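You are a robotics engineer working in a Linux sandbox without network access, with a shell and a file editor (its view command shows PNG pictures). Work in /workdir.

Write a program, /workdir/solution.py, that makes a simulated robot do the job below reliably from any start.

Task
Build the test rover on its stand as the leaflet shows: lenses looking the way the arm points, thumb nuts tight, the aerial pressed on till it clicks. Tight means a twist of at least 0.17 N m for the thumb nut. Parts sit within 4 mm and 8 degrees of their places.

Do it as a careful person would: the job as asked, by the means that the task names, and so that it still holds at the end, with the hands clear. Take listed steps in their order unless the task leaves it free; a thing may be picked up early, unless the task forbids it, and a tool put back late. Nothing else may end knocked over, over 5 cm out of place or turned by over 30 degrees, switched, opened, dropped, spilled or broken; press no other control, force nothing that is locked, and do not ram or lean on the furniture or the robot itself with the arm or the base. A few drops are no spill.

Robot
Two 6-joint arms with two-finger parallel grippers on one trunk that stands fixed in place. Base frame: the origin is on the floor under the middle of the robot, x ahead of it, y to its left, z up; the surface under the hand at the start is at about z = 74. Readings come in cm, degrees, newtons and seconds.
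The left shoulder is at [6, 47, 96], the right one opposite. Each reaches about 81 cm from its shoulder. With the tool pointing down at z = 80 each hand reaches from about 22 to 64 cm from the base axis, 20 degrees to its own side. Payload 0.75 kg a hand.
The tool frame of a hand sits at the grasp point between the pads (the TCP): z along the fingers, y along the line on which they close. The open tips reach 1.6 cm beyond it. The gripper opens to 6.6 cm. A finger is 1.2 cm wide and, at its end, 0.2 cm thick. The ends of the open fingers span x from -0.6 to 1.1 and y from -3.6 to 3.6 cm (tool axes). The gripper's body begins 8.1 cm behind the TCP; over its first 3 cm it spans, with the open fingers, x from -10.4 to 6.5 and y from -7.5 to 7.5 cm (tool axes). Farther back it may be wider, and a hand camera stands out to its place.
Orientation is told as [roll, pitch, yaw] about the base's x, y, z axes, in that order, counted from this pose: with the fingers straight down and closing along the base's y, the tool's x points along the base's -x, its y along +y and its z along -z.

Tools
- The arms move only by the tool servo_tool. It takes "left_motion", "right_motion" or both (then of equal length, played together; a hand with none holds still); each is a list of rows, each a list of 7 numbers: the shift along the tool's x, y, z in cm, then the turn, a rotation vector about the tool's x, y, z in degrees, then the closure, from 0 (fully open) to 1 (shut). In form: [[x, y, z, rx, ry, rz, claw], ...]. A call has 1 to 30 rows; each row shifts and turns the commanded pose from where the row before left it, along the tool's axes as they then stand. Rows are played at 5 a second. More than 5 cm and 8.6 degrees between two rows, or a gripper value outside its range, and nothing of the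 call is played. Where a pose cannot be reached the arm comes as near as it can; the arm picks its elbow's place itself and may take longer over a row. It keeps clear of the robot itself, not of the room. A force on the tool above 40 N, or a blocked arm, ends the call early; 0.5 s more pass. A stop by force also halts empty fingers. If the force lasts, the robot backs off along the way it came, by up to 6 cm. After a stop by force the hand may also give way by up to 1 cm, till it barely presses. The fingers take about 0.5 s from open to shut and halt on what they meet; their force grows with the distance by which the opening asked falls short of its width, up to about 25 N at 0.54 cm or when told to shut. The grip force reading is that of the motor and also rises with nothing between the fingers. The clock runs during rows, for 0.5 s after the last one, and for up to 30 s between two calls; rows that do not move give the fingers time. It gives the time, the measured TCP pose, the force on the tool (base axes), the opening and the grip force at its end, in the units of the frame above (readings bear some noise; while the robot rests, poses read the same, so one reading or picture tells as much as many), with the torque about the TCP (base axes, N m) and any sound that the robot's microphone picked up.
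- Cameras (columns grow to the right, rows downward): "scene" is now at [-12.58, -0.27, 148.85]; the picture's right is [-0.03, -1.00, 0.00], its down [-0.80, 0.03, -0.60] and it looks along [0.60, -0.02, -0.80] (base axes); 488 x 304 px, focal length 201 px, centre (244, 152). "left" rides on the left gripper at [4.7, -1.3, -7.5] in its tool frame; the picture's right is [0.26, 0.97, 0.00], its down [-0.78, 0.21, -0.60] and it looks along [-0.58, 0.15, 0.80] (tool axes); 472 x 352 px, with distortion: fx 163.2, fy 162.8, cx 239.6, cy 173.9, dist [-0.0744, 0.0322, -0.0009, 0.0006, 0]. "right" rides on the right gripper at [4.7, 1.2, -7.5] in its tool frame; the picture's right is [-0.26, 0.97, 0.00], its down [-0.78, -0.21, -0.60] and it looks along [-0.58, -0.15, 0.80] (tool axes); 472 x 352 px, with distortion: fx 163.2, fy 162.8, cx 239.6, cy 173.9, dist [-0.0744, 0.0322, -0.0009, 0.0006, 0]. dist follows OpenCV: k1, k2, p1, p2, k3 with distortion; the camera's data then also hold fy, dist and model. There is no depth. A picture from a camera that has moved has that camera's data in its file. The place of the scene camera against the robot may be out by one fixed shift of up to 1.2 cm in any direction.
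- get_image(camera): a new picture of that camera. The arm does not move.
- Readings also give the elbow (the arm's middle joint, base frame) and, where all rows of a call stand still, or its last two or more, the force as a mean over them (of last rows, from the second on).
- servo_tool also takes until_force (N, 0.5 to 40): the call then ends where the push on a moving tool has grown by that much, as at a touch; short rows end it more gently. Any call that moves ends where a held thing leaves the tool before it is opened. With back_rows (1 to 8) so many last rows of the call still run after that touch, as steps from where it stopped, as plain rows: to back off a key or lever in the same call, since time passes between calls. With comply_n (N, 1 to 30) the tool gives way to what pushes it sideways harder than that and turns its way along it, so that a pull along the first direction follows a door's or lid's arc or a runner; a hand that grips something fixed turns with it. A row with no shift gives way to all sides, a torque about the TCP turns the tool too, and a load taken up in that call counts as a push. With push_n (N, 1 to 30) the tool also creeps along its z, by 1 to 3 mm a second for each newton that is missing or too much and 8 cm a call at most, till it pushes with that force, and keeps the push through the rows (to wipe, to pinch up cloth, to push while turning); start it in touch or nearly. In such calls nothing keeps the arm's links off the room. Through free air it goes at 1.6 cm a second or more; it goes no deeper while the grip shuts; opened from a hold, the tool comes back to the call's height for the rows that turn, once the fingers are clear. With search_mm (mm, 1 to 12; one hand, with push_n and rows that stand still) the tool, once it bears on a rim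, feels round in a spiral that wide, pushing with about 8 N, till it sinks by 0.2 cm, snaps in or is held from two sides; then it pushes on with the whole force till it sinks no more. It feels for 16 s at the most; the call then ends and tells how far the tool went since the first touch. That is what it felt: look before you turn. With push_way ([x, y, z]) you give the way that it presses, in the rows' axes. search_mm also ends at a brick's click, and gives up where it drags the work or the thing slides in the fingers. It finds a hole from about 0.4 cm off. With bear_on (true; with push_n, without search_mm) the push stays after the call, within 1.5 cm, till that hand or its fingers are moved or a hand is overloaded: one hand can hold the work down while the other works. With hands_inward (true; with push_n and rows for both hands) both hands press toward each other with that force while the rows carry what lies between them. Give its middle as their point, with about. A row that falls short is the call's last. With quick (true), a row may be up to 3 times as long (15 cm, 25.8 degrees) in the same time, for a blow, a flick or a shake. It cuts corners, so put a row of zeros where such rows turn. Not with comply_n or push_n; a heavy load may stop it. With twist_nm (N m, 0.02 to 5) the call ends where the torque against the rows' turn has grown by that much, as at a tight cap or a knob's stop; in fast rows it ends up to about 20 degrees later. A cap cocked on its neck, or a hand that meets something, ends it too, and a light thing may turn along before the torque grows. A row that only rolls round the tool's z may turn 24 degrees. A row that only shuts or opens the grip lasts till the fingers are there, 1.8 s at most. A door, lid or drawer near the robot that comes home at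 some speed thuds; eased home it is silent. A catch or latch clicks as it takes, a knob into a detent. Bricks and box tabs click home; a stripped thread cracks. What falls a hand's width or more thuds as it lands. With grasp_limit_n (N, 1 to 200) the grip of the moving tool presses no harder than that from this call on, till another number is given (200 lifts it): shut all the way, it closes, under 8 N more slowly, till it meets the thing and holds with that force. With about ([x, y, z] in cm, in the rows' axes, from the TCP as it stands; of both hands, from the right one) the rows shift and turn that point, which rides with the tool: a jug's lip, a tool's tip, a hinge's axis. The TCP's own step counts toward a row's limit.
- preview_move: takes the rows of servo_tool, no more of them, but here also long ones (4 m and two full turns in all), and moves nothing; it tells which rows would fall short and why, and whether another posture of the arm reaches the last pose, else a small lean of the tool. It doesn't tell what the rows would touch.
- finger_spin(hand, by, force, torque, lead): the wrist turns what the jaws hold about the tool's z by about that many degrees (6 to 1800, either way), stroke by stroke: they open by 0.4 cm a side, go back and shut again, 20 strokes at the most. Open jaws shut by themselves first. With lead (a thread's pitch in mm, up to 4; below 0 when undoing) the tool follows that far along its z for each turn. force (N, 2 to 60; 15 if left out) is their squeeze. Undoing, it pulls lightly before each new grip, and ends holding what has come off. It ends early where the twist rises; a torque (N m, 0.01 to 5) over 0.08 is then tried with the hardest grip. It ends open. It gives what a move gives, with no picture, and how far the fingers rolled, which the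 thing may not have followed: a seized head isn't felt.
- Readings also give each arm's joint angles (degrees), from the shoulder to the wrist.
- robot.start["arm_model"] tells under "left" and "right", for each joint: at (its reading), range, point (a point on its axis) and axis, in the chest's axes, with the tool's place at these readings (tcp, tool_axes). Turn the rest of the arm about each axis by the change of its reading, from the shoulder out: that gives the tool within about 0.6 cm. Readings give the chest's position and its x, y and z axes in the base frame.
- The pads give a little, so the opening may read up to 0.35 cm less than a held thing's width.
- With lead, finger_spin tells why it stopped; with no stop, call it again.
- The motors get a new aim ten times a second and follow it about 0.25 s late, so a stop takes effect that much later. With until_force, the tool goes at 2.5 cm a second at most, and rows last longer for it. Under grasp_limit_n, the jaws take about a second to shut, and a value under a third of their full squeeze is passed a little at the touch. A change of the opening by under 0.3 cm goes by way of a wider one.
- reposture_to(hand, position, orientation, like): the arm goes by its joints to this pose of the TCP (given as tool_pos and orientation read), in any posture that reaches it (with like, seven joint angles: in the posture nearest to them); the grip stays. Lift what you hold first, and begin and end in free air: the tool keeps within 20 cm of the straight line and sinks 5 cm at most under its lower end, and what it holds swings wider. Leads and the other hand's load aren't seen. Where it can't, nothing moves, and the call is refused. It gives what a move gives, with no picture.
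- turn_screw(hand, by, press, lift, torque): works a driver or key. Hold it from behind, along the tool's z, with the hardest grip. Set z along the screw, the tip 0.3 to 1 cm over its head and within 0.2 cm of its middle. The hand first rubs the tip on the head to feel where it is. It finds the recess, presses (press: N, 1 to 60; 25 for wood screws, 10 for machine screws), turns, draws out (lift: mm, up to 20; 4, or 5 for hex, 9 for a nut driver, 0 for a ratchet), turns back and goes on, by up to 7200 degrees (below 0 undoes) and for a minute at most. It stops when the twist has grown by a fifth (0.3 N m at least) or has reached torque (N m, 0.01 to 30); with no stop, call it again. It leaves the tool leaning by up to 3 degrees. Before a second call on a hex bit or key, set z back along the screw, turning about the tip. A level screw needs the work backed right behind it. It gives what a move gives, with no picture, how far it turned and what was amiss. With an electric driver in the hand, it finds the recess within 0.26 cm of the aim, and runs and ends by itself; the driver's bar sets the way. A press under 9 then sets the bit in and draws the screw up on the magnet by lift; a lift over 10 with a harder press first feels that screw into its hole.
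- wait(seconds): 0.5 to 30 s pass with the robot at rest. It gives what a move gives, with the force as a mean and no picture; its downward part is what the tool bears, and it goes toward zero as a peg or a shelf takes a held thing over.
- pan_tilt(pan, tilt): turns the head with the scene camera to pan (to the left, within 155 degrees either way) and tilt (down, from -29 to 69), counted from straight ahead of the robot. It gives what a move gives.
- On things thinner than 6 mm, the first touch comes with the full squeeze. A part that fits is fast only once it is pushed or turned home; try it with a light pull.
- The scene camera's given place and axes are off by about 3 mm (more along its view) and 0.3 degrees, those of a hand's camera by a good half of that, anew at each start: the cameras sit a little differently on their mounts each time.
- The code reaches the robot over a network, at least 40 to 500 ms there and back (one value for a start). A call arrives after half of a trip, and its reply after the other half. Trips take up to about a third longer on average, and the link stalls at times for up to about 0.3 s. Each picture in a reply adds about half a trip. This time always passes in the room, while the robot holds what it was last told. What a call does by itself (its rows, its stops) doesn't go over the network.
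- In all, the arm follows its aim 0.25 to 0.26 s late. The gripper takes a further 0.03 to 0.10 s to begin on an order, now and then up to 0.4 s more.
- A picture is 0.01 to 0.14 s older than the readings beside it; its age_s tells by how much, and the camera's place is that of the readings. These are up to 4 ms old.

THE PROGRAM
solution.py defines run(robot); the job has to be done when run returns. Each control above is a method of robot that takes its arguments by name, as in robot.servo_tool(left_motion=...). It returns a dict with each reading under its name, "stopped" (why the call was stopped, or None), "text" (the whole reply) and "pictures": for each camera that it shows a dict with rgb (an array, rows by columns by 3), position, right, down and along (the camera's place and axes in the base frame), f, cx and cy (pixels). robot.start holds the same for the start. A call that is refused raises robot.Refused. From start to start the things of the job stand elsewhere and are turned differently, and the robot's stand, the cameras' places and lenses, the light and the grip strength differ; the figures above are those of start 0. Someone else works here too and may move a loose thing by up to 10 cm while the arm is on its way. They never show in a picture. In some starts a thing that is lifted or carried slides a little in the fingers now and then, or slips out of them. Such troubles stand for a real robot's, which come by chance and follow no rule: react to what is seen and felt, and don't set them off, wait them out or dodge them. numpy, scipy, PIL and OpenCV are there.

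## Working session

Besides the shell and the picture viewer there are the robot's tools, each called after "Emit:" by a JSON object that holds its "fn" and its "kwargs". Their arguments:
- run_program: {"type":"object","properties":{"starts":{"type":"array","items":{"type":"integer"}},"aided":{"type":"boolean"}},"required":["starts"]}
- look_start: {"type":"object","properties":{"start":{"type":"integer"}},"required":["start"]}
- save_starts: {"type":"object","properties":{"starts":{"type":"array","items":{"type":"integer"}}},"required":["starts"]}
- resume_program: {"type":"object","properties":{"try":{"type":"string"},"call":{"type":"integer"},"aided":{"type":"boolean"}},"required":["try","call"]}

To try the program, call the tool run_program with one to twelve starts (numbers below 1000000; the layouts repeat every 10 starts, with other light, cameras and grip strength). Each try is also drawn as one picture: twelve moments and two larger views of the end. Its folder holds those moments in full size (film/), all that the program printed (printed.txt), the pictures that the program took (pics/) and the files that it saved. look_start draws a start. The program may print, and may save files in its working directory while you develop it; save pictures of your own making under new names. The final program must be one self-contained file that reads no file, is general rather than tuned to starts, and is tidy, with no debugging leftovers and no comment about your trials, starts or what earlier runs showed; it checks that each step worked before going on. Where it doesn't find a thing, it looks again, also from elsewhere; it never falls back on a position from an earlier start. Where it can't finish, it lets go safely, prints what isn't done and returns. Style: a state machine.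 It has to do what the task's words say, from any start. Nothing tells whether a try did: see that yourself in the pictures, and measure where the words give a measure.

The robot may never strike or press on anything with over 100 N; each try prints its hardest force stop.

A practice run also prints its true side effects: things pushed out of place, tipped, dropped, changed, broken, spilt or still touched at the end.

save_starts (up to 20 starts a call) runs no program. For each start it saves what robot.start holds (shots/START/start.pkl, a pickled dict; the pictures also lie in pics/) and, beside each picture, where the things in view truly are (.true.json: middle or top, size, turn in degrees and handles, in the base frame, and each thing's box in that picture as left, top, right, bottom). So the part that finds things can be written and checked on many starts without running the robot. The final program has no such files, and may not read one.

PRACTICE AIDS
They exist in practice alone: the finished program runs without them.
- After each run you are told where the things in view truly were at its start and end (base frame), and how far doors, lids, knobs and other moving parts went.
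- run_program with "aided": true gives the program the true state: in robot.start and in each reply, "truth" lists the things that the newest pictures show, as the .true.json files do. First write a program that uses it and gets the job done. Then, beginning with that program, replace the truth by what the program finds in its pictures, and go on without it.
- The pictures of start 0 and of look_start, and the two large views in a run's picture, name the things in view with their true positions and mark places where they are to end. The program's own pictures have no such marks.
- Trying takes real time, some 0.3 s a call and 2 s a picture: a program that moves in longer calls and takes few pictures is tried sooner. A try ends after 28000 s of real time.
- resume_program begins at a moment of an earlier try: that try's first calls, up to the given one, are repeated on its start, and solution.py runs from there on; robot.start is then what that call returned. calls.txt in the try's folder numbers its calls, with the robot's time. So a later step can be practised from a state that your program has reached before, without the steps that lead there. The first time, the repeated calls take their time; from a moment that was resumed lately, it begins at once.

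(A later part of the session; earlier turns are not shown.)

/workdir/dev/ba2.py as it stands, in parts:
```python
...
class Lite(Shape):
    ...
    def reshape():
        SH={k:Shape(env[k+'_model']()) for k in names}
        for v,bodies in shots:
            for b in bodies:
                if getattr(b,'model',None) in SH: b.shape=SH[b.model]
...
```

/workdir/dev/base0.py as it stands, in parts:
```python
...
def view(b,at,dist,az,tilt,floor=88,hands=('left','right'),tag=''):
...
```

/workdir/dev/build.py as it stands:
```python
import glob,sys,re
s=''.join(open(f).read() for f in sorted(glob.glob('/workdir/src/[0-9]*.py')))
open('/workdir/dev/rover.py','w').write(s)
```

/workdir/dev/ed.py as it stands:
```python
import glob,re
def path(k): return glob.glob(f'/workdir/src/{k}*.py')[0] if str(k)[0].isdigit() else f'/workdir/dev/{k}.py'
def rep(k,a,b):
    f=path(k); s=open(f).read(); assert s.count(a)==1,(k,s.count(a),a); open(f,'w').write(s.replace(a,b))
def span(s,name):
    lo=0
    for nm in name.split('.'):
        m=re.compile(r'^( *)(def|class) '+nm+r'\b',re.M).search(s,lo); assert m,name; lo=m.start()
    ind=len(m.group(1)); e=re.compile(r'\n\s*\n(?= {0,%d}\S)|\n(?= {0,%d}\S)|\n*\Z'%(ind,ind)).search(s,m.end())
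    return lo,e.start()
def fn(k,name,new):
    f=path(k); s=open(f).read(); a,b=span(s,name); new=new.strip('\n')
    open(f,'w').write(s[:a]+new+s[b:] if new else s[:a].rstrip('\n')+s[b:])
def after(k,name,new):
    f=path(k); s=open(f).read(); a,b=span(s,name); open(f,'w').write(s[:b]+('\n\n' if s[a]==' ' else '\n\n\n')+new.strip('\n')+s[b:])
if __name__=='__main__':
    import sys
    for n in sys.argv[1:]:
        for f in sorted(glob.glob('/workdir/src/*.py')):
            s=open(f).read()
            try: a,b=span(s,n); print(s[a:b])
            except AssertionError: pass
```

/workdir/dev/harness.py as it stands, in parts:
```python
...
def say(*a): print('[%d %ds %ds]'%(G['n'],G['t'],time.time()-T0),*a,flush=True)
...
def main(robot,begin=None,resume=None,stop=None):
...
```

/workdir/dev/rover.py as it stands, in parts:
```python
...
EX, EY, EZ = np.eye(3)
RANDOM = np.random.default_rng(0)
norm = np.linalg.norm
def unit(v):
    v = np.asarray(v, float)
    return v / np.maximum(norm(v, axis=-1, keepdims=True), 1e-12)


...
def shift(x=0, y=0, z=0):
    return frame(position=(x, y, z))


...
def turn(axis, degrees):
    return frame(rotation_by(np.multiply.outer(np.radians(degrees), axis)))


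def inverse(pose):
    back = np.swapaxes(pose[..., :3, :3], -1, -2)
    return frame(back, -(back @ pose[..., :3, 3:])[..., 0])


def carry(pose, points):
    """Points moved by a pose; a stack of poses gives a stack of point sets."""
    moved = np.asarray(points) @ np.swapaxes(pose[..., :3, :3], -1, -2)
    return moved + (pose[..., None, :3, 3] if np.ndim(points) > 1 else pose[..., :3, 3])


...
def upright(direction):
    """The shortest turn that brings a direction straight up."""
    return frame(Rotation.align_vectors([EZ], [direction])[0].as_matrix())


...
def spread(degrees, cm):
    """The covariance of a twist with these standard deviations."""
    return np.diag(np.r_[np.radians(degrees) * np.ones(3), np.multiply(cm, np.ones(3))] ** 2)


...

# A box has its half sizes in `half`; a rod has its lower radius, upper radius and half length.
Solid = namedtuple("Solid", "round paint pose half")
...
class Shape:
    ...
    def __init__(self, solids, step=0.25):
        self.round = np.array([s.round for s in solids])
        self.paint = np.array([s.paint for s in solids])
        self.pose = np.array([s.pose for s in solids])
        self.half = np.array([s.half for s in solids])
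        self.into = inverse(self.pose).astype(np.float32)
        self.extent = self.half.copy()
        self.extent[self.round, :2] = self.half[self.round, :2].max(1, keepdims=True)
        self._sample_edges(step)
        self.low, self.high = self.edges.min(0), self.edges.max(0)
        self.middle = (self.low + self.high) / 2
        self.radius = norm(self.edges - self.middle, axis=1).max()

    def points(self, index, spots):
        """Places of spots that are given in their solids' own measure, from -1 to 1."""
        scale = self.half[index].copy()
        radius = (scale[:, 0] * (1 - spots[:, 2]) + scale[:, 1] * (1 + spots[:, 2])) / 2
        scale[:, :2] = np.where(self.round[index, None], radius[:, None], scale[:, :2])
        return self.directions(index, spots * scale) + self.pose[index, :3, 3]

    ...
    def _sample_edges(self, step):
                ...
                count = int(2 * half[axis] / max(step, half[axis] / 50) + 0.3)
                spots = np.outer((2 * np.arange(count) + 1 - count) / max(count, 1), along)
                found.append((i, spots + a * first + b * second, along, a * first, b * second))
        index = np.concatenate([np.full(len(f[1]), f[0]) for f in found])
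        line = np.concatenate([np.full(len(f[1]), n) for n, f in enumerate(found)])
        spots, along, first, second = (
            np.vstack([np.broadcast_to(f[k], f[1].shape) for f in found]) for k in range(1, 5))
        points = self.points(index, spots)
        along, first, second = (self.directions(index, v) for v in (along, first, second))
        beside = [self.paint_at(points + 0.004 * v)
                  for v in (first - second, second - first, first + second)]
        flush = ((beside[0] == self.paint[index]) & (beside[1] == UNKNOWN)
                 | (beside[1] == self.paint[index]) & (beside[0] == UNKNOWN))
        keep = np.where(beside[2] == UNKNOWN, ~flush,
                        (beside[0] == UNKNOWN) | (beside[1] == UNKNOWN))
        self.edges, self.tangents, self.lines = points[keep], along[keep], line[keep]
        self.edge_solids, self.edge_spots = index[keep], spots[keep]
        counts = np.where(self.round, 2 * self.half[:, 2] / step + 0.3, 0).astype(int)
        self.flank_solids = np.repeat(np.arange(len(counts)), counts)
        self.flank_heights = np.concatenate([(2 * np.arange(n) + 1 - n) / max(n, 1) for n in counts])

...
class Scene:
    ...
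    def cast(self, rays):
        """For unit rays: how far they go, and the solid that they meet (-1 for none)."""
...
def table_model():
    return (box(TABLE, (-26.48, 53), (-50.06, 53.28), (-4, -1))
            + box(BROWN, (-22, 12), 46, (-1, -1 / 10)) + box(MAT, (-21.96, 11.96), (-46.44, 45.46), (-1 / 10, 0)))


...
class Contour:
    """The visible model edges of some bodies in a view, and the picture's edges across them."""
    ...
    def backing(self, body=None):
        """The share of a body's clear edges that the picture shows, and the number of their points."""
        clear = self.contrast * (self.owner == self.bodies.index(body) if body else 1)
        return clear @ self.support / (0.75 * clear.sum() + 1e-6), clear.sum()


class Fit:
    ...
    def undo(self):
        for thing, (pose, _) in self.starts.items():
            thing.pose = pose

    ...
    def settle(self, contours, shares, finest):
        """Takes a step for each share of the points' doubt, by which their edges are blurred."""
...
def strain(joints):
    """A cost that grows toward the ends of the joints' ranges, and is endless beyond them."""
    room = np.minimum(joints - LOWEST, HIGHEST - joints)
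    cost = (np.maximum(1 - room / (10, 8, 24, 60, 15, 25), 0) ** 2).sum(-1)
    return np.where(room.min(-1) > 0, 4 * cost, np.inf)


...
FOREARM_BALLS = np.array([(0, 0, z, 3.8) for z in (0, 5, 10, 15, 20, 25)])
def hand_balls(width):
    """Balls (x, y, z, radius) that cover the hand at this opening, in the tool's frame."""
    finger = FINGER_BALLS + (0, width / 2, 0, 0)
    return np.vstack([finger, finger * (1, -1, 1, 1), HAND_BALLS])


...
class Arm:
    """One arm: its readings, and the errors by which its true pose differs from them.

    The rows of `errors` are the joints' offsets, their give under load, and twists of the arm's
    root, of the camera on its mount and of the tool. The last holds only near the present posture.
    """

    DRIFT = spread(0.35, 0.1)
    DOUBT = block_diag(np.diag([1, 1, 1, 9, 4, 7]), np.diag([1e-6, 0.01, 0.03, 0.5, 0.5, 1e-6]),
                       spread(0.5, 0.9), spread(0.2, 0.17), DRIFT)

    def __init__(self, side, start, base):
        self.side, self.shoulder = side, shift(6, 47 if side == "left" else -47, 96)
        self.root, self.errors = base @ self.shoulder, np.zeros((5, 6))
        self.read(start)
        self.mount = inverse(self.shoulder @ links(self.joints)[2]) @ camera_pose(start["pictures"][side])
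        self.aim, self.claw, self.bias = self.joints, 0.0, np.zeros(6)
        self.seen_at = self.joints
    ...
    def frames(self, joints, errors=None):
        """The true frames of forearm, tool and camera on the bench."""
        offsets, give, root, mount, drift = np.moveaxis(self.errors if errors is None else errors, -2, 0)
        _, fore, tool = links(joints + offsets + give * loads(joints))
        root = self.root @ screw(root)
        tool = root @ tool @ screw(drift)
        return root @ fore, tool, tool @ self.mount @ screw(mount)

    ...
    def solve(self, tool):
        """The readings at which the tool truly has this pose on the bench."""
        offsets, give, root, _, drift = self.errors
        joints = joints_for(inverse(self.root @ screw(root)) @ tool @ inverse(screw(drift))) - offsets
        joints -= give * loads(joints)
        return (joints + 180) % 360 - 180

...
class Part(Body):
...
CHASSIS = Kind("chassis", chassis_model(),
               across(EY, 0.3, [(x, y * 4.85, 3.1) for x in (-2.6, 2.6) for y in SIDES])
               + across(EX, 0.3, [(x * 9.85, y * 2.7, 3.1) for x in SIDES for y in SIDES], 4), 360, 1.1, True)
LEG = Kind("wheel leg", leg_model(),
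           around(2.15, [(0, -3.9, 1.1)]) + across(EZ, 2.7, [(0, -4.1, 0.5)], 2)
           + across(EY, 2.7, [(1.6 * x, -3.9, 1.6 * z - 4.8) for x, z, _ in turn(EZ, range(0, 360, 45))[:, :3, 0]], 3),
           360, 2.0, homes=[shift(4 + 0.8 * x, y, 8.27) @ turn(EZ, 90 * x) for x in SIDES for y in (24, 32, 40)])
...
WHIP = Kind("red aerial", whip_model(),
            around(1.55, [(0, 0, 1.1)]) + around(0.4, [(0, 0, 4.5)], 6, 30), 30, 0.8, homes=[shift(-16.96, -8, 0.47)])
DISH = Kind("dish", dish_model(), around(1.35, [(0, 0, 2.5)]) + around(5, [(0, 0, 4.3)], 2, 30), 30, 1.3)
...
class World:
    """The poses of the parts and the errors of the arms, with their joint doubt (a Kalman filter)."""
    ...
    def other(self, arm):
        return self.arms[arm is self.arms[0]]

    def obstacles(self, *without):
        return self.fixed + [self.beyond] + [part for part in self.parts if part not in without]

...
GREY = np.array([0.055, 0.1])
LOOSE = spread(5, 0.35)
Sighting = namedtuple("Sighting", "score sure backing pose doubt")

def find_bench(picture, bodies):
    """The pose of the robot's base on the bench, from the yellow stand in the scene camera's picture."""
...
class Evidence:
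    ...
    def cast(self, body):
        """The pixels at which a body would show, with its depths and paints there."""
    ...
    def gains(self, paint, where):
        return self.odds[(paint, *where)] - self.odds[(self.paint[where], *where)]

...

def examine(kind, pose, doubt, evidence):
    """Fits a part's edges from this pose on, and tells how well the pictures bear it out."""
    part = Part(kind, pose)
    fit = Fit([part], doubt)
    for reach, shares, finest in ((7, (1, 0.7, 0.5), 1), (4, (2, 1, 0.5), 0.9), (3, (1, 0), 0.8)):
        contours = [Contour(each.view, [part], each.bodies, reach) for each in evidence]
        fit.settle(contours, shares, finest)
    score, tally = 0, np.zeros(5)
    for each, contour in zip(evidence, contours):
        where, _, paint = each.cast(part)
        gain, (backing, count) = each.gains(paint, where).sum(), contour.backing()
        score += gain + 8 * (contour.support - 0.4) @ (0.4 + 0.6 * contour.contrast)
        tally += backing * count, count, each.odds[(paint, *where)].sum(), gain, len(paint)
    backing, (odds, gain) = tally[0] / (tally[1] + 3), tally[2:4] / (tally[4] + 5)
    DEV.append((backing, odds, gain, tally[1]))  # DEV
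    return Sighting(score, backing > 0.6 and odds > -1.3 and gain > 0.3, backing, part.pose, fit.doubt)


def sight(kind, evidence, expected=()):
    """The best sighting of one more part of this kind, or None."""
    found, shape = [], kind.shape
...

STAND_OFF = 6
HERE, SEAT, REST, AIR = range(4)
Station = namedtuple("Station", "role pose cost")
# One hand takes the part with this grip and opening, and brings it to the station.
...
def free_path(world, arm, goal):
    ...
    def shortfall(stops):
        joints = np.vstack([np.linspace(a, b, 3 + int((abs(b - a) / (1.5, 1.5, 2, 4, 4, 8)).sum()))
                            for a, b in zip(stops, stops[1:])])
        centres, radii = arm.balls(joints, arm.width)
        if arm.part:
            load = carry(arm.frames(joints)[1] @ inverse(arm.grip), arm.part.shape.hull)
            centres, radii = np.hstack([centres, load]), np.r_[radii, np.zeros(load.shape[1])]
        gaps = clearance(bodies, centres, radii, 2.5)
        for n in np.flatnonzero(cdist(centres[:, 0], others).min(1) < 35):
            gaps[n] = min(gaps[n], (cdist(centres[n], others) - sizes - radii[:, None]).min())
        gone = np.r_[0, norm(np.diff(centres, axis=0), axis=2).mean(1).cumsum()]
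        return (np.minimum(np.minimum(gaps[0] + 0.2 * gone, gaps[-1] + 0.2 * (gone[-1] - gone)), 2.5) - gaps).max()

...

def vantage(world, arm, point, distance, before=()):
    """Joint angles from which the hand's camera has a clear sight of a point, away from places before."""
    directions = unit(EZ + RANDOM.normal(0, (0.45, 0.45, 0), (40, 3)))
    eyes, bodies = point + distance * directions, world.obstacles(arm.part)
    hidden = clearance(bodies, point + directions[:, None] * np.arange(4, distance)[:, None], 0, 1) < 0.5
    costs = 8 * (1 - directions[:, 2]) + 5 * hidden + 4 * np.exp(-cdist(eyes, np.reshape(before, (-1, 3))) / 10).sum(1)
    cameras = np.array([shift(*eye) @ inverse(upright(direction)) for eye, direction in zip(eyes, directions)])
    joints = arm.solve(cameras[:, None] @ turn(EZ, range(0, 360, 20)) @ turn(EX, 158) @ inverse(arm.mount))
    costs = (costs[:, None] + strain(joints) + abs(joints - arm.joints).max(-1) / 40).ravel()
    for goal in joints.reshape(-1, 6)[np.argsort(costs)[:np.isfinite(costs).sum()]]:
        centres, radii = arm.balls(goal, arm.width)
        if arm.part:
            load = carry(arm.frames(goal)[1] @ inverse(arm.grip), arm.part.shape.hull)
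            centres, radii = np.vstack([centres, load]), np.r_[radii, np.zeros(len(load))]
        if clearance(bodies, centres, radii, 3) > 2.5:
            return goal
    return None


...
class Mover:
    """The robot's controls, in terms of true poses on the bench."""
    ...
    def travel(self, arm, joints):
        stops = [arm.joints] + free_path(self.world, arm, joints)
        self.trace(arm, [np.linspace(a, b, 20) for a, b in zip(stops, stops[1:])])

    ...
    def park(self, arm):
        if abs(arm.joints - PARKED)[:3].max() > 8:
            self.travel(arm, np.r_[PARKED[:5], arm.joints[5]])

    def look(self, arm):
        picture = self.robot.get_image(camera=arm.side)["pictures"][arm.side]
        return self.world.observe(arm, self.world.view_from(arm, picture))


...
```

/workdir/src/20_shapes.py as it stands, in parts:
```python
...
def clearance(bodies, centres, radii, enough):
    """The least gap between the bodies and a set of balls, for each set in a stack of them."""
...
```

View /workdir/tmp/a.png

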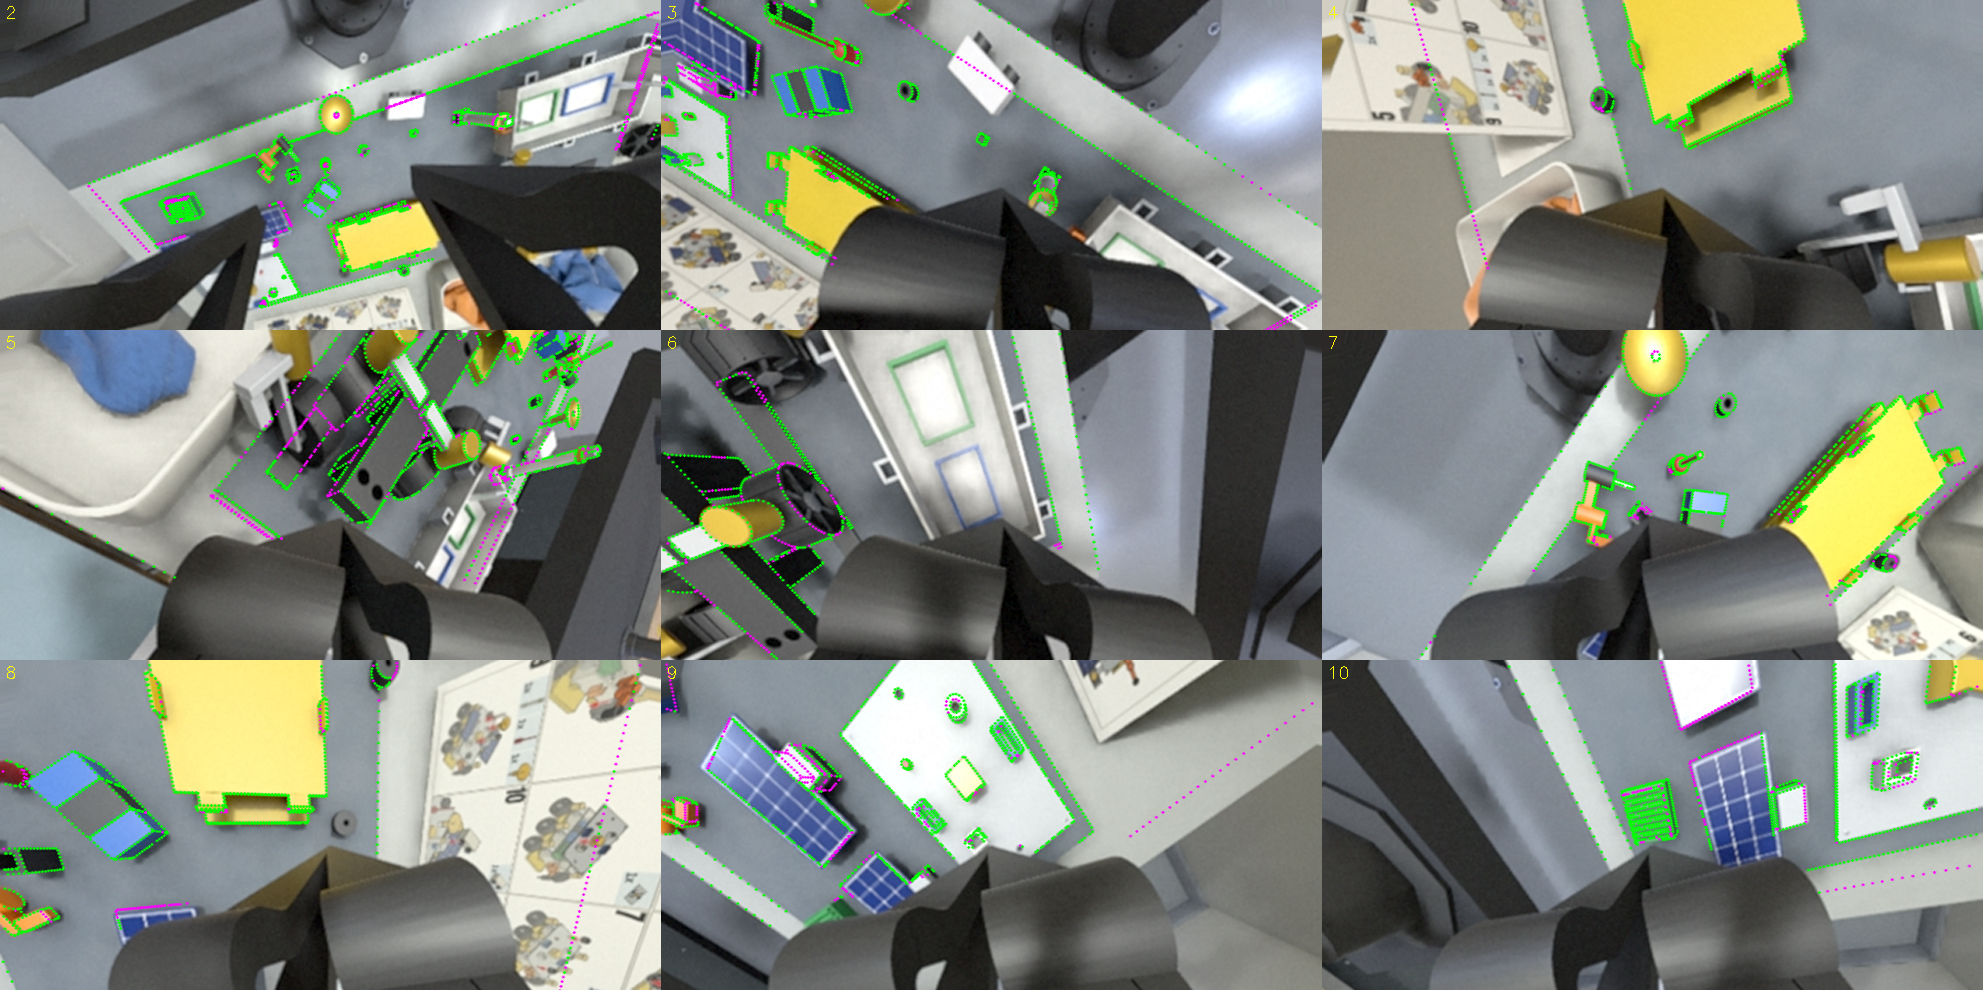

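```bash
cd /workdir/dev && cat > /tmp/e.py <<'EOF'
from ed import *
fn(70,'vantage','''
def vantage(world, arm, point, distance, before=()):
    """Joint angles from which the hand's camera has a clear sight of a point, away from places before."""
    directions = unit(EZ + RANDOM.normal(0, (0.4, 0.4, 0), (60, 3)))
    eyes, bodies = point + distance * directions, world.obstacles(arm.part)
    hidden = clearance(bodies, point + directions[:, None] * np.arange(4, distance)[:, None], 0, 1) < 0.5
    costs = 8 * (1 - directions[:, 2]) + 5 * hidden + 4 * np.exp(-cdist(eyes, np.reshape(before, (-1, 3))) / 10).sum(1)
    cameras = np.array([shift(*eye) @ inverse(upright(direction)) for eye, direction in zip(eyes, directions)])
    tools = cameras[:, None] @ turn(EZ, range(0, 360, 20)) @ turn(EX, 158) @ inverse(arm.mount)
    joints = arm.solve(tools)
    costs = (costs[:, None] + strain(joints) + abs(joints - arm.joints).max(-1) / 60 + 3 * tools[..., 0, 1] ** 2
             + np.where(tools[..., 2, 3] > OVER_ALL, 0, np.inf)).ravel()
    for goal in joints.reshape(-1, 6)[np.argsort(costs)[:np.isfinite(costs).sum()]]:
        if clearance(bodies, *arm.balls(goal, arm.width, True), 3) > 2.5:
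            return goal
    return None
''')
rep(70,"STAND_OFF = 6\n","STAND_OFF = 6\nOVER_ALL = 15\n")
rep(70,"""        centres, radii = arm.balls(joints, arm.width)
        if arm.part:
            load = carry(arm.frames(joints)[1] @ inverse(arm.grip), arm.part.shape.hull)
            centres, radii = np.hstack([centres, load]), np.r_[radii, np.zeros(load.shape[1])]
""","""        centres, radii = arm.balls(joints, arm.width, True)
""")
fn(50,'Arm.balls','''
    def balls(self, joints, width, laden=False):
        """Centres and radii of balls that cover hand and forearm and, if laden, what the hand holds."""
        fore, tool, _ = self.frames(joints)
        hand = hand_balls(width)
        if laden and self.part:
            hand = np.vstack([hand, np.pad(carry(inverse(self.grip), self.part.shape.hull), ((0, 0), (0, 1)))])
        return (np.concatenate([carry(tool, hand[:, :3]), carry(fore, FOREARM_BALLS[:, :3])], -2),
                np.r_[hand[:, 3], FOREARM_BALLS[:, 3]])
''')
rep(50,"spread(0.5, 0.9)","spread(0.5, 1.1)")
rep(30,"(-26.48, 53), (-50.06, 53.28)","(-26.48, 150), 150")
EOF
PYTHONPATH=. python3 /tmp/e.py; python3 build.py; cd ..; cat > solution.py <<'EOF'
import sys; sys.path.insert(0,'/workdir/dev')
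from harness import *
def test(b):
    st=b.robot.start; w=World([]); base=find_bench(st['pictures']['scene'],w.fixed)
    b.world=w=World([Arm(h,st,base) for h in('left','right')]); b.mover=m=Mover(b.robot,w)
    for a in w.arms: m.look(a)
    for a,sg in zip(w.arms,(1,-1)):
        m.park(w.other(a))
        for x,y,d in ((-16,10,32),(4,12,32),(4,38,32),(-16,36,32),(-6,26,28)):
            q=vantage(w,a,np.array([x,sg*y,1.]),d)
            if q is None: say('no vantage',x,y); continue
            m.travel(a,q); m.look(a)
    return lambda:None
def run(robot): main(robot,test)
EOF
grep -n "half\[axis\] / 50" src/20_shapes.py
```

```text
138:                count = int(2 * half[axis] / max(step, half[axis] / 50) + 0.3)
```

```bash
cd /workdir/dev && cat > /tmp/e.py <<'EOF'
from ed import *
rep(30,"(-26.48, 150), 150","(-26.48, 60), 60")
rep(20,"""        self.edges, self.tangents, self.lines =""","""        keep &= abs(points).max(1) < KNOWN_SPAN
        self.edges, self.tangents, self.lines =""")
rep(20,"""# A box has its half""","""# Edges farther out than this, which are those of the table, are not looked for.
KNOWN_SPAN = 48
# A box has its half""")
rep(20,"""        self.low, self.high = self.edges.min(0), self.edges.max(0)
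        self.middle = (self.low + self.high) / 2
        self.radius = norm(self.edges - self.middle, axis=1).max()
""","")
rep(20,"""        along, first, second = (self.directions""","""        self.low, self.high = points.min(0), points.max(0)
        self.middle = (self.low + self.high) / 2
        self.radius = norm(points - self.middle, axis=1).max()
        along, first, second = (self.directions""")
EOF
PYTHONPATH=. python3 /tmp/e.py; python3 build.py; python3 -c "
from dv import *
print([(k.name,k.shape.middle,round(k.shape.radius,1)) for k in (LEG,CHASSIS,DISH,WHIP)])"
```

```text
[('wheel leg', array([ 0.  , -2.38, -2.93]), np.float64(5.6)), ('chassis', array([0.67, 0.  , 3.03]), np.float64(12.1)), ('dish', array([0.  , 0.  , 2.35]), np.float64(3.4)), ('red aerial', array([0.  , 0.  , 3.72]), np.float64(3.8))]
```

Emit:
{"fn": "run_program", "kwargs": {"starts": [10,14,15,16,19], "aided": true}}

```text
start 10: the program ran to its end; ended at 27 s after 24 calls; force stops 0; side effects: none; picture: runs/018_start10/film.png
truly, at the start (base frame, cm): rover chassis middle [41.9, 15.0, 78.1], turned -90.0 degrees; wheel leg middle [66.8, 22.6, 79.9], turned -7.0 degrees; wheel leg middle [56.8, 15.7, 80.4], turned -90.0 degrees; wheel leg middle [50.5, 5.3, 78.9], turned -174.0 degrees; wheel leg middle [53.5, 33.0, 78.8], turned -22.0 degrees; wheel leg middle [63.2, 15.7, 80.4], turned 90.0 degrees; wheel leg middle [63.2, 7.7, 80.4], turned 90.0 degrees; rover battery middle [44.5, -26.9, 76.5], turned -56.0 degrees; rover computer middle [38.3, -52.0, 76.5], turned 82.0 degrees; rover deck middle [60.5, -50.3, 76.3], turned -90.0 degrees; solar wing middle [47.3, -40.8, 76.7], turned -90.0 degrees; solar wing middle [47.3, -55.3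, 76.7], turned -90.0 degrees; camera mast middle [39.0, -0.3, 80.8], turned -90.0 degrees; camera head middle [34.1, -10.0, 76.7], turned 167.0 degrees; dish aerial middle [32.3, -20.4, 76.3], turned -112.0 degrees; coring arm middle [35.8, -32.2, 75.9], turned 116.0 degrees
truly, at the end (base frame, cm): rover chassis middle [41.9, 15.0, 78.1], turned -90.0 degrees; wheel leg middle [66.8, 22.6, 79.9], turned -7.0 degrees; wheel leg middle [56.8, 15.7, 80.4], turned -90.0 degrees; wheel leg middle [50.5, 5.3, 78.9], turned -174.0 degrees; wheel leg middle [53.5, 33.0, 78.8], turned -22.0 degrees; wheel leg middle [63.2, 15.7, 80.4], turned 90.0 degrees; wheel leg middle [63.2, 7.7, 80.4], turned 90.0 degrees; rover battery middle [44.5, -26.9, 76.5], turned -56.0 degrees; rover computer middle [38.3, -52.0, 76.5], turned 82.0 degrees; rover deck middle [60.5, -50.3, 76.3], turned -90.0 degrees; solar wing middle [47.3, -40.8, 76.7], turned -90.0 degrees; solar wing middle [47.3, -55.3, 76.7], turned -90.0 degrees; camera mast middle [39.0, -0.3, 80.8], turned -90.0 degrees; camera head middle [34.1, -10.0, 76.7], turned 167.0 degrees; dish aerial middle [32.3, -20.4, 76.3], turned -112.0 degrees; coring arm middle [35.8, -32.2, 75.9], turned 116.0 degrees

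start 14: the program ran to its end; ended at 36 s after 24 calls; force stops 0; side effects: none; picture: runs/018_start14/film.png
truly, at the start (base frame, cm): rover chassis middle [44.9, 9.4, 78.1], turned -85.0 degrees; wheel leg middle [56.8, 13.7, 80.4], turned -90.0 degrees; wheel leg middle [56.8, 5.7, 80.4], turned -90.0 degrees; wheel leg middle [56.8, -2.3, 80.4], turned -90.0 degrees; wheel leg middle [57.2, 22.0, 78.8], turned -93.0 degrees; wheel leg middle [63.2, 5.7, 80.4], turned 90.0 degrees; wheel leg middle [63.2, -2.3, 80.4], turned 90.0 degrees; rover battery middle [36.0, -62.0, 76.5], turned 19.0 degrees; rover computer middle [44.8, -25.7, 76.5], turned 4.0 degrees; rover deck middle [60.5, -60.3, 76.3], turned -90.0 degrees; solar wing middle [46.9, -56.7, 76.4], turned -112.0 degrees; solar wing middle [38.1, -74.3, 75.2], turned -88.0 degrees; camera mast middle [39.0, -10.3, 80.8], turned -90.0 degrees; camera head middle [45.6, -18.5, 76.7], turned 145.0 degrees; dish aerial middle [33.0, -39.2, 76.3], turned -4.0 degrees; coring arm middle [47.2, -38.9, 75.9], turned 153.0 degrees
truly, at the end (base frame, cm): rover chassis middle [44.9, 9.4, 78.1], turned -85.0 degrees; wheel leg middle [56.8, 13.7, 80.4], turned -90.0 degrees; wheel leg middle [56.8, 5.7, 80.4], turned -90.0 degrees; wheel leg middle [56.8, -2.3, 80.4], turned -90.0 degrees; wheel leg middle [57.2, 22.0, 78.8], turned -93.0 degrees; wheel leg middle [63.2, 5.7, 80.4], turned 90.0 degrees; wheel leg middle [63.2, -2.3, 80.4], turned 90.0 degrees; rover battery middle [36.0, -62.0, 76.5], turned 19.0 degrees; rover computer middle [44.8, -25.7, 76.5], turned 4.0 degrees; rover deck middle [60.5, -60.3, 76.3], turned -90.0 degrees; solar wing middle [46.9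, -56.7, 76.4], turned -112.0 degrees; solar wing middle [38.1, -74.3, 75.2], turned -88.0 degrees; camera mast middle [39.0, -10.3, 80.8], turned -90.0 degrees; camera head middle [45.6, -18.5, 76.7], turned 145.0 degrees; dish aerial middle [33.0, -39.2, 76.3], turned -4.0 degrees; coring arm middle [47.2, -38.9, 75.9], turned 153.0 degrees

start 15: the program ran to its end; ended at 27 s after 24 calls; force stops 0; side effects: none; picture: runs/018_start15/film.png
truly, at the start (base frame, cm): rover chassis middle [42.0, 15.0, 78.1], turned -90.0 degrees; wheel leg middle [56.8, 23.7, 80.4], turned -90.0 degrees; wheel leg middle [53.8, 12.6, 80.4], turned 133.0 degrees; wheel leg middle [45.2, -7.2, 79.8], turned -92.0 degrees; wheel leg middle [49.4, 31.5, 78.8], turned 97.0 degrees; wheel leg middle [65.0, 24.2, 80.4], turned -5.0 degrees; wheel leg middle [63.2, 7.7, 80.4], turned 90.0 degrees; rover battery middle [34.8, -60.1, 76.5], turned -112.0 degrees; rover computer middle [56.4, -33.4, 76.5], turned 115.0 degrees; rover deck middle [60.5, -50.3, 76.3], turned -90.0 degrees; solar wing middle [47.3, -40.8, 76.7], turned -90.0 degrees; solar wing middle [46.9, -56.0, 76.7], turned 84.0 degrees; camera mast middle [39.0, -0.3, 80.8], turned -90.0 degrees; camera head middle [36.4, -10.5, 76.7], turned -143.0 degrees; dish aerial middle [44.7, -23.2, 77.3], turned 87.0 degrees; coring arm middle [38.7, -34.9, 75.9], turned -107.0 degrees
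truly, at the end (base frame, cm): rover chassis middle [42.0, 15.0, 78.1], turned -90.0 degrees; wheel leg middle [56.8, 23.7, 80.4], turned -90.0 degrees; wheel leg middle [53.8, 12.6, 80.4], turned 133.0 degrees; wheel leg middle [45.2, -7.2, 79.8], turned -92.0 degrees; wheel leg middle [49.4, 31.5, 78.8], turned 97.0 degrees; wheel leg middle [65.0, 24.2, 80.4], turned -5.0 degrees; wheel leg middle [63.2, 7.7, 80.4], turned 90.0 degrees; rover battery middle [34.8, -60.1, 76.5], turned -112.0 degrees; rover computer middle [56.4, -33.4, 76.5], turned 115.0 degrees; rover deck middle [60.5, -50.3, 76.3], turned -90.0 degrees; solar wing middle [47.3, -40.8, 76.7], turned -90.0 degrees; solar wing middle [46.9, -56.0, 76.7], turned 84.0 degrees; camera mast middle [39.0, -0.3, 80.8], turned -90.0 degrees; camera head middle [36.4, -10.5, 76.7], turned -143.0 degrees; dish aerial middle [44.7, -23.2, 77.3], turned 87.0 degrees; coring arm middle [38.7, -34.9, 75.9], turned -107.0 degrees

start 16: the program ran to its end; ended at 26 s after 24 calls; force stops 0; side effects: none; picture: runs/018_start16/film.png
truly, at the start (base frame, cm): rover chassis middle [34.5, 33.9, 78.1], turned 73.0 degrees; wheel leg middle [52.1, 47.6, 78.8], turned 10.0 degrees; wheel leg middle [49.1, 37.5, 80.4], turned 109.0 degrees; wheel leg middle [47.5, 13.0, 77.8], turned -99.0 degrees; wheel leg middle [58.2, 38.7, 80.4], turned 90.0 degrees; wheel leg middle [58.2, 30.7, 80.4], turned 90.0 degrees; wheel leg middle [58.2, 22.7, 80.4], turned 90.0 degrees; rover battery middle [51.4, -20.2, 76.5], turned -16.0 degrees; rover computer middle [30.9, -49.4, 76.1], turned -83.0 degrees; rover deck middle [55.5, -35.3, 76.3], turned -90.0 degrees; solar wing middle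 [42.3, -25.8, 76.7], turned -90.0 degrees; solar wing middle [42.3, -40.3, 76.7], turned -90.0 degrees; camera mast middle [34.0, 14.7, 80.8], turned -90.0 degrees; camera head middle [36.8, 9.2, 76.7], turned 119.0 degrees; dish aerial middle [39.7, -15.9, 77.3], turned 177.0 degrees; coring arm middle [29.5, -32.7, 75.9], turned 23.0 degrees
truly, at the end (base frame, cm): rover chassis middle [34.5, 33.9, 78.1], turned 73.0 degrees; wheel leg middle [52.1, 47.6, 78.8], turned 10.0 degrees; wheel leg middle [49.1, 37.5, 80.4], turned 109.0 degrees; wheel leg middle [47.5, 13.0, 77.8], turned -99.0 degrees; wheel leg middle [58.2, 38.7, 80.4], turned 90.0 degrees; wheel leg middle [58.2, 30.7, 80.4], turned 90.0 degrees; wheel leg middle [58.2, 22.7, 80.4], turned 90.0 degrees; rover battery middle [51.4, -20.2, 76.5], turned -16.0 degrees; rover computer middle [30.9, -49.4, 76.1], turned -83.0 degrees; rover deck middle [55.5, -35.3, 76.3], turned -90.0 degrees; solar wing middle [42.3, -25.8, 76.7], turned -90.0 degrees; solar wing middle [42.3, -40.3, 76.7], turned -90.0 degrees; camera mast middle [34.0, 14.7, 80.8], turned -90.0 degrees; camera head middle [36.8, 9.2, 76.7], turned 119.0 degrees; dish aerial middle [39.7, -15.9, 77.3], turned 177.0 degrees; coring arm middle [29.5, -32.7, 75.9], turned 23.0 degrees

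start 19: the program ran to its end; ended at 27 s after 24 calls; force stops 0; side effects: none; picture: runs/018_start19/film.png
truly, at the start (base frame, cm): rover chassis middle [39.8, 28.6, 78.1], turned -110.0 degrees; wheel leg middle [56.8, 33.7, 80.4], turned -90.0 degrees; wheel leg middle [56.8, 25.7, 80.4], turned -90.0 degrees; wheel leg middle [56.8, 17.7, 80.4], turned -90.0 degrees; wheel leg middle [63.2, 33.7, 80.4], turned 90.0 degrees; wheel leg middle [63.2, 25.7, 80.4], turned 90.0 degrees; wheel leg middle [55.9, 42.0, 78.8], turned -107.0 degrees; rover battery middle [37.9, -51.1, 76.5], turned -42.0 degrees; rover computer middle [33.2, -34.1, 76.3], turned 19.0 degrees; rover deck middle [60.5, -40.3, 76.3], turned -90.0 degrees; solar wing middle [47.3, -30.8, 76.7], turned -90.0 degrees; solar wing middle [47.3, -45.3, 76.7], turned -90.0 degrees; camera mast middle [39.0, 9.7, 80.8], turned -90.0 degrees; camera head middle [45.5, -1.2, 76.7], turned -28.0 degrees; dish aerial middle [32.0, 6.6, 76.3], turned -12.0 degrees; coring arm middle [33.9, -17.7, 76.6], turned -13.0 degrees
truly, at the end (base frame, cm): rover chassis middle [39.8, 28.6, 78.1], turned -110.0 degrees; wheel leg middle [56.8, 33.7, 80.4], turned -90.0 degrees; wheel leg middle [56.8, 25.7, 80.4], turned -90.0 degrees; wheel leg middle [56.8, 17.7, 80.4], turned -90.0 degrees; wheel leg middle [63.2, 33.7, 80.4], turned 90.0 degrees; wheel leg middle [63.2, 25.7, 80.4], turned 90.0 degrees; wheel leg middle [55.9, 42.0, 78.8], turned -107.0 degrees; rover battery middle [37.9, -51.1, 76.5], turned -42.0 degrees; rover computer middle [33.2, -34.1, 76.3], turned 19.0 degrees; rover deck middle [60.5, -40.3, 76.3], turned -90.0 degrees; solar wing middle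 [47.3, -30.8, 76.7], turned -90.0 degrees; solar wing middle [47.3, -45.3, 76.7], turned -90.0 degrees; camera mast middle [39.0, 9.7, 80.8], turned -90.0 degrees; camera head middle [45.5, -1.2, 76.7], turned -28.0 degrees; dish aerial middle [32.0, 6.6, 76.3], turned -12.0 degrees; coring arm middle [33.9, -17.7, 76.6], turned -13.0 degrees
```

```bash
cd /workdir/dev && cat > /tmp/e.py <<'EOF'
from ed import *
fn(65,'examine','''
def examine(kind, pose, doubt, evidence):
    """Fits a part's edges from this pose on, and tells how well the pictures bear it out."""
    part = Part(kind, pose)
    fit = Fit([part] + [each.view for each in evidence], block_diag(doubt, *[VIEWED] * len(evidence)))
    for reach, shares, finest in ((7, (1, 0.7, 0.5), 1), (4, (2, 1, 0.5), 0.9), (3, (1, 0), 0.8)):
        contours = [Contour(each.view, [part], each.bodies, reach) for each in evidence]
        fit.settle(contours, shares, finest)
    score, tally, pose = 0, np.zeros(5), part.pose
    shown = [inverse(each.view.pose) @ pose for each in evidence]
    fit.undo()
    for each, contour, local in zip(evidence, contours, shown):
        where, _, paint = each.cast(Part(kind, each.view.pose @ local))
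        gain, (backing, count) = each.gains(paint, where).sum(), contour.backing()
        score += gain + 8 * (contour.support - 0.4) @ (0.4 + 0.6 * contour.contrast)
        tally += backing * count, count, each.odds[(paint, *where)].sum(), gain, len(paint)
    backing, (odds, gain) = tally[0] / (tally[1] + 3), tally[2:4] / (tally[4] + 5)
    DEV.append((backing, odds, gain, tally[1]))  # DEV
    return Sighting(score, backing > 0.6 and odds > -1.3 and gain > 0.3, backing, pose, fit.doubt[:6, :6])
''')
rep(65,"LOOSE = spread(5, 0.35)\n","LOOSE, VIEWED = spread(5, 0.35), spread(0.2, 0.15)\n")
EOF
PYTHONPATH=. python3 /tmp/e.py; grep -h look ../runs/018_start1[05]/printed.txt | cut -d] -f2 | tr -s ' ' | tr '\n' '|'; echo; python3 tf.py 018 14 15 > /tmp/o1 & sleep 2; python3 tf.py 018 16 19 10 show; wait; cat /tmp/o1
```

```text
 look 1 left 0.66 cam 2.2 1.07| look 2 right 0.81 cam 7.1 1.36| look 3 left 0.71 cam 0.4 0.41| look 4 left 0.77 cam 0.2 0.25| look 5 left 0.59 cam 0.5 0.41| look 6 left 0.55 cam 0.5 0.12| look 7 left 0.62 cam 0.5 0.27| look 8 right 0.80 cam 0.6 0.27| look 9 right 0.77 cam 0.7 0.28| look 10 right 0.66 cam 0.8 0.19| look 11 right 0.72 cam 0.7 0.34| look 12 right 0.71 cam 0.4 0.17| look 1 left 0.63 cam 2.9 1.21| look 2 right 0.87 cam 2.8 0.81| look 3 left 0.79 cam 0.6 0.99| look 4 left 0.75 cam 0.1 0.25| look 5 left 0.55 cam 0.5 0.36| look 6 left 0.59 cam 0.2 0.18| look 7 left 0.67 cam 0.5 0.22| look 8 right 0.88 cam 0.4 0.18| look 9 right 0.81 cam 0.4 0.39| look 10 right 0.61 cam 0.5 0.38| look 11 right 0.83 cam 0.3 0.36| look 12 right 0.77 cam 0.5 0.32|
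start
  16
  21s
  solar wing [ -8.6 -39.5   0.6] sc 7061 [  0.94  -0.24   3.13 340.  ] n3 0.3s est-true [ 0.08 -0.5  -1.15] yaw -89/-90 tilt 5/0
  wheel leg [-3.3 14.3  2.4] sc 2842 [  0.8   -0.5    1.58 300.07] n15 1.5s est-true [ 0.25  0.03 -0.42] yaw -97/-99 tilt 106/96
  thumb nut [10.3  0.6  0.6] sc 310 [ 0.71 -0.06  2.75 54.  ] n16 1.3s tilt 0
  thumb nut [-0.4 37.2  5.7] sc 271 [ 0.62 -0.1   2.75 44.  ] n8 0.8s tilt 111
start
  19
  14s
  solar wing [ -8.3 -39.4   0.7] sc 5451 [  0.91  -0.12   3.23 299.  ] n3 0.1s est-true [ 0.35 -0.42 -1.01] yaw -89/-90 tilt 7/0
  computer [-22.6 -27.8   1.1] sc 3005 [  0.88   0.02   3.48 144.  ] n8 0.9s est-true [ 0.18 -0.03 -0.16] yaw -167/19 tilt 10/17
  thumb nut [-2.2 47.8 -0.4] sc 455 [ 0.65  0.01  3.33 59.  ] n14 0.8s tilt 0
  thumb nut [-0.4 48.1 -0.4] sc 342 [ 0.71  0.01  3.29 41.  ] n15 0.8s tilt 180
start
  10
  14s
  solar wing [ -8.5 -24.7   0.6] sc 5624 [  0.82  -0.52   2.53 291.  ] n1 0.0s est-true [ 0.24 -0.21 -1.13] yaw -90/-90 tilt 5/0
  wheel leg [-5.7 24.3  3.2] sc 1683 [  0.62  -0.69   1.59 264.95] n12 0.9s est-true [-0.17  2.66 -0.69] yaw 39/-174 tilt 63/61
  wheel leg [11.7 35.3  2.2] sc 475 [ 0.64 -0.4   0.95 47.  ] n13 0.9s est-true [ 0.9  -3.58 -2.66] yaw 114/-7 tilt 108/41
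  thumb nut [12.   1.9  0.6] sc 285 [ 0.88 -0.43  2.36 48.  ] n12 0.8s tilt 0
  thumb nut [  7.6 -11.8   1. ] sc 281 [ 0.73 -0.57  2.21 52.  ] n12 0.7s tilt 90
start
  14
  19s
  solar wing [ -8.8 -30.4   1.1] sc 7657 [  0.68  -0.25   2.91 366.  ] n13 1.2s est-true [ 0.3  -0.01 -0.33] yaw 67/-112 tilt 169/12
  solar wing [-17.9 -48.1   0.7] sc 6614 [  0.83  -0.3    2.88 247.8 ] n8 0.9s est-true [-0.04 -0.08  0.53] yaw 91/-88 tilt 167/11
  thumb nut [-0.6 47.3 -0.4] sc 313 [ 0.68 -0.03  3.18 48.31] n13 1.0s tilt 0
  thumb nut [-24.6  10.1   1.3] sc 493 [ 0.69 -0.2   2.75 71.  ] n9 0.7s tilt 4
start
  15
  20s
  solar wing [ -8.7 -40.    1.1] sc 7518 [  0.87  -0.12   3.11 316.  ] n15 1.3s est-true [ 0.35 -0.29 -0.6 ] yaw -96/84 tilt 170/3
  MISSING wheel leg [  0.9   -0.62   0.15 114.  ]
  thumb nut [ 8.2 -5.   0.6] sc 360 [ 0.71 -0.58  2.33 51.  ] n15 1.1s tilt 0
  thumb nut [-25.   25.9  -0.3] sc 355 [ 0.61 -0.21  2.43 59.  ] n16 1.0s tilt 11
```

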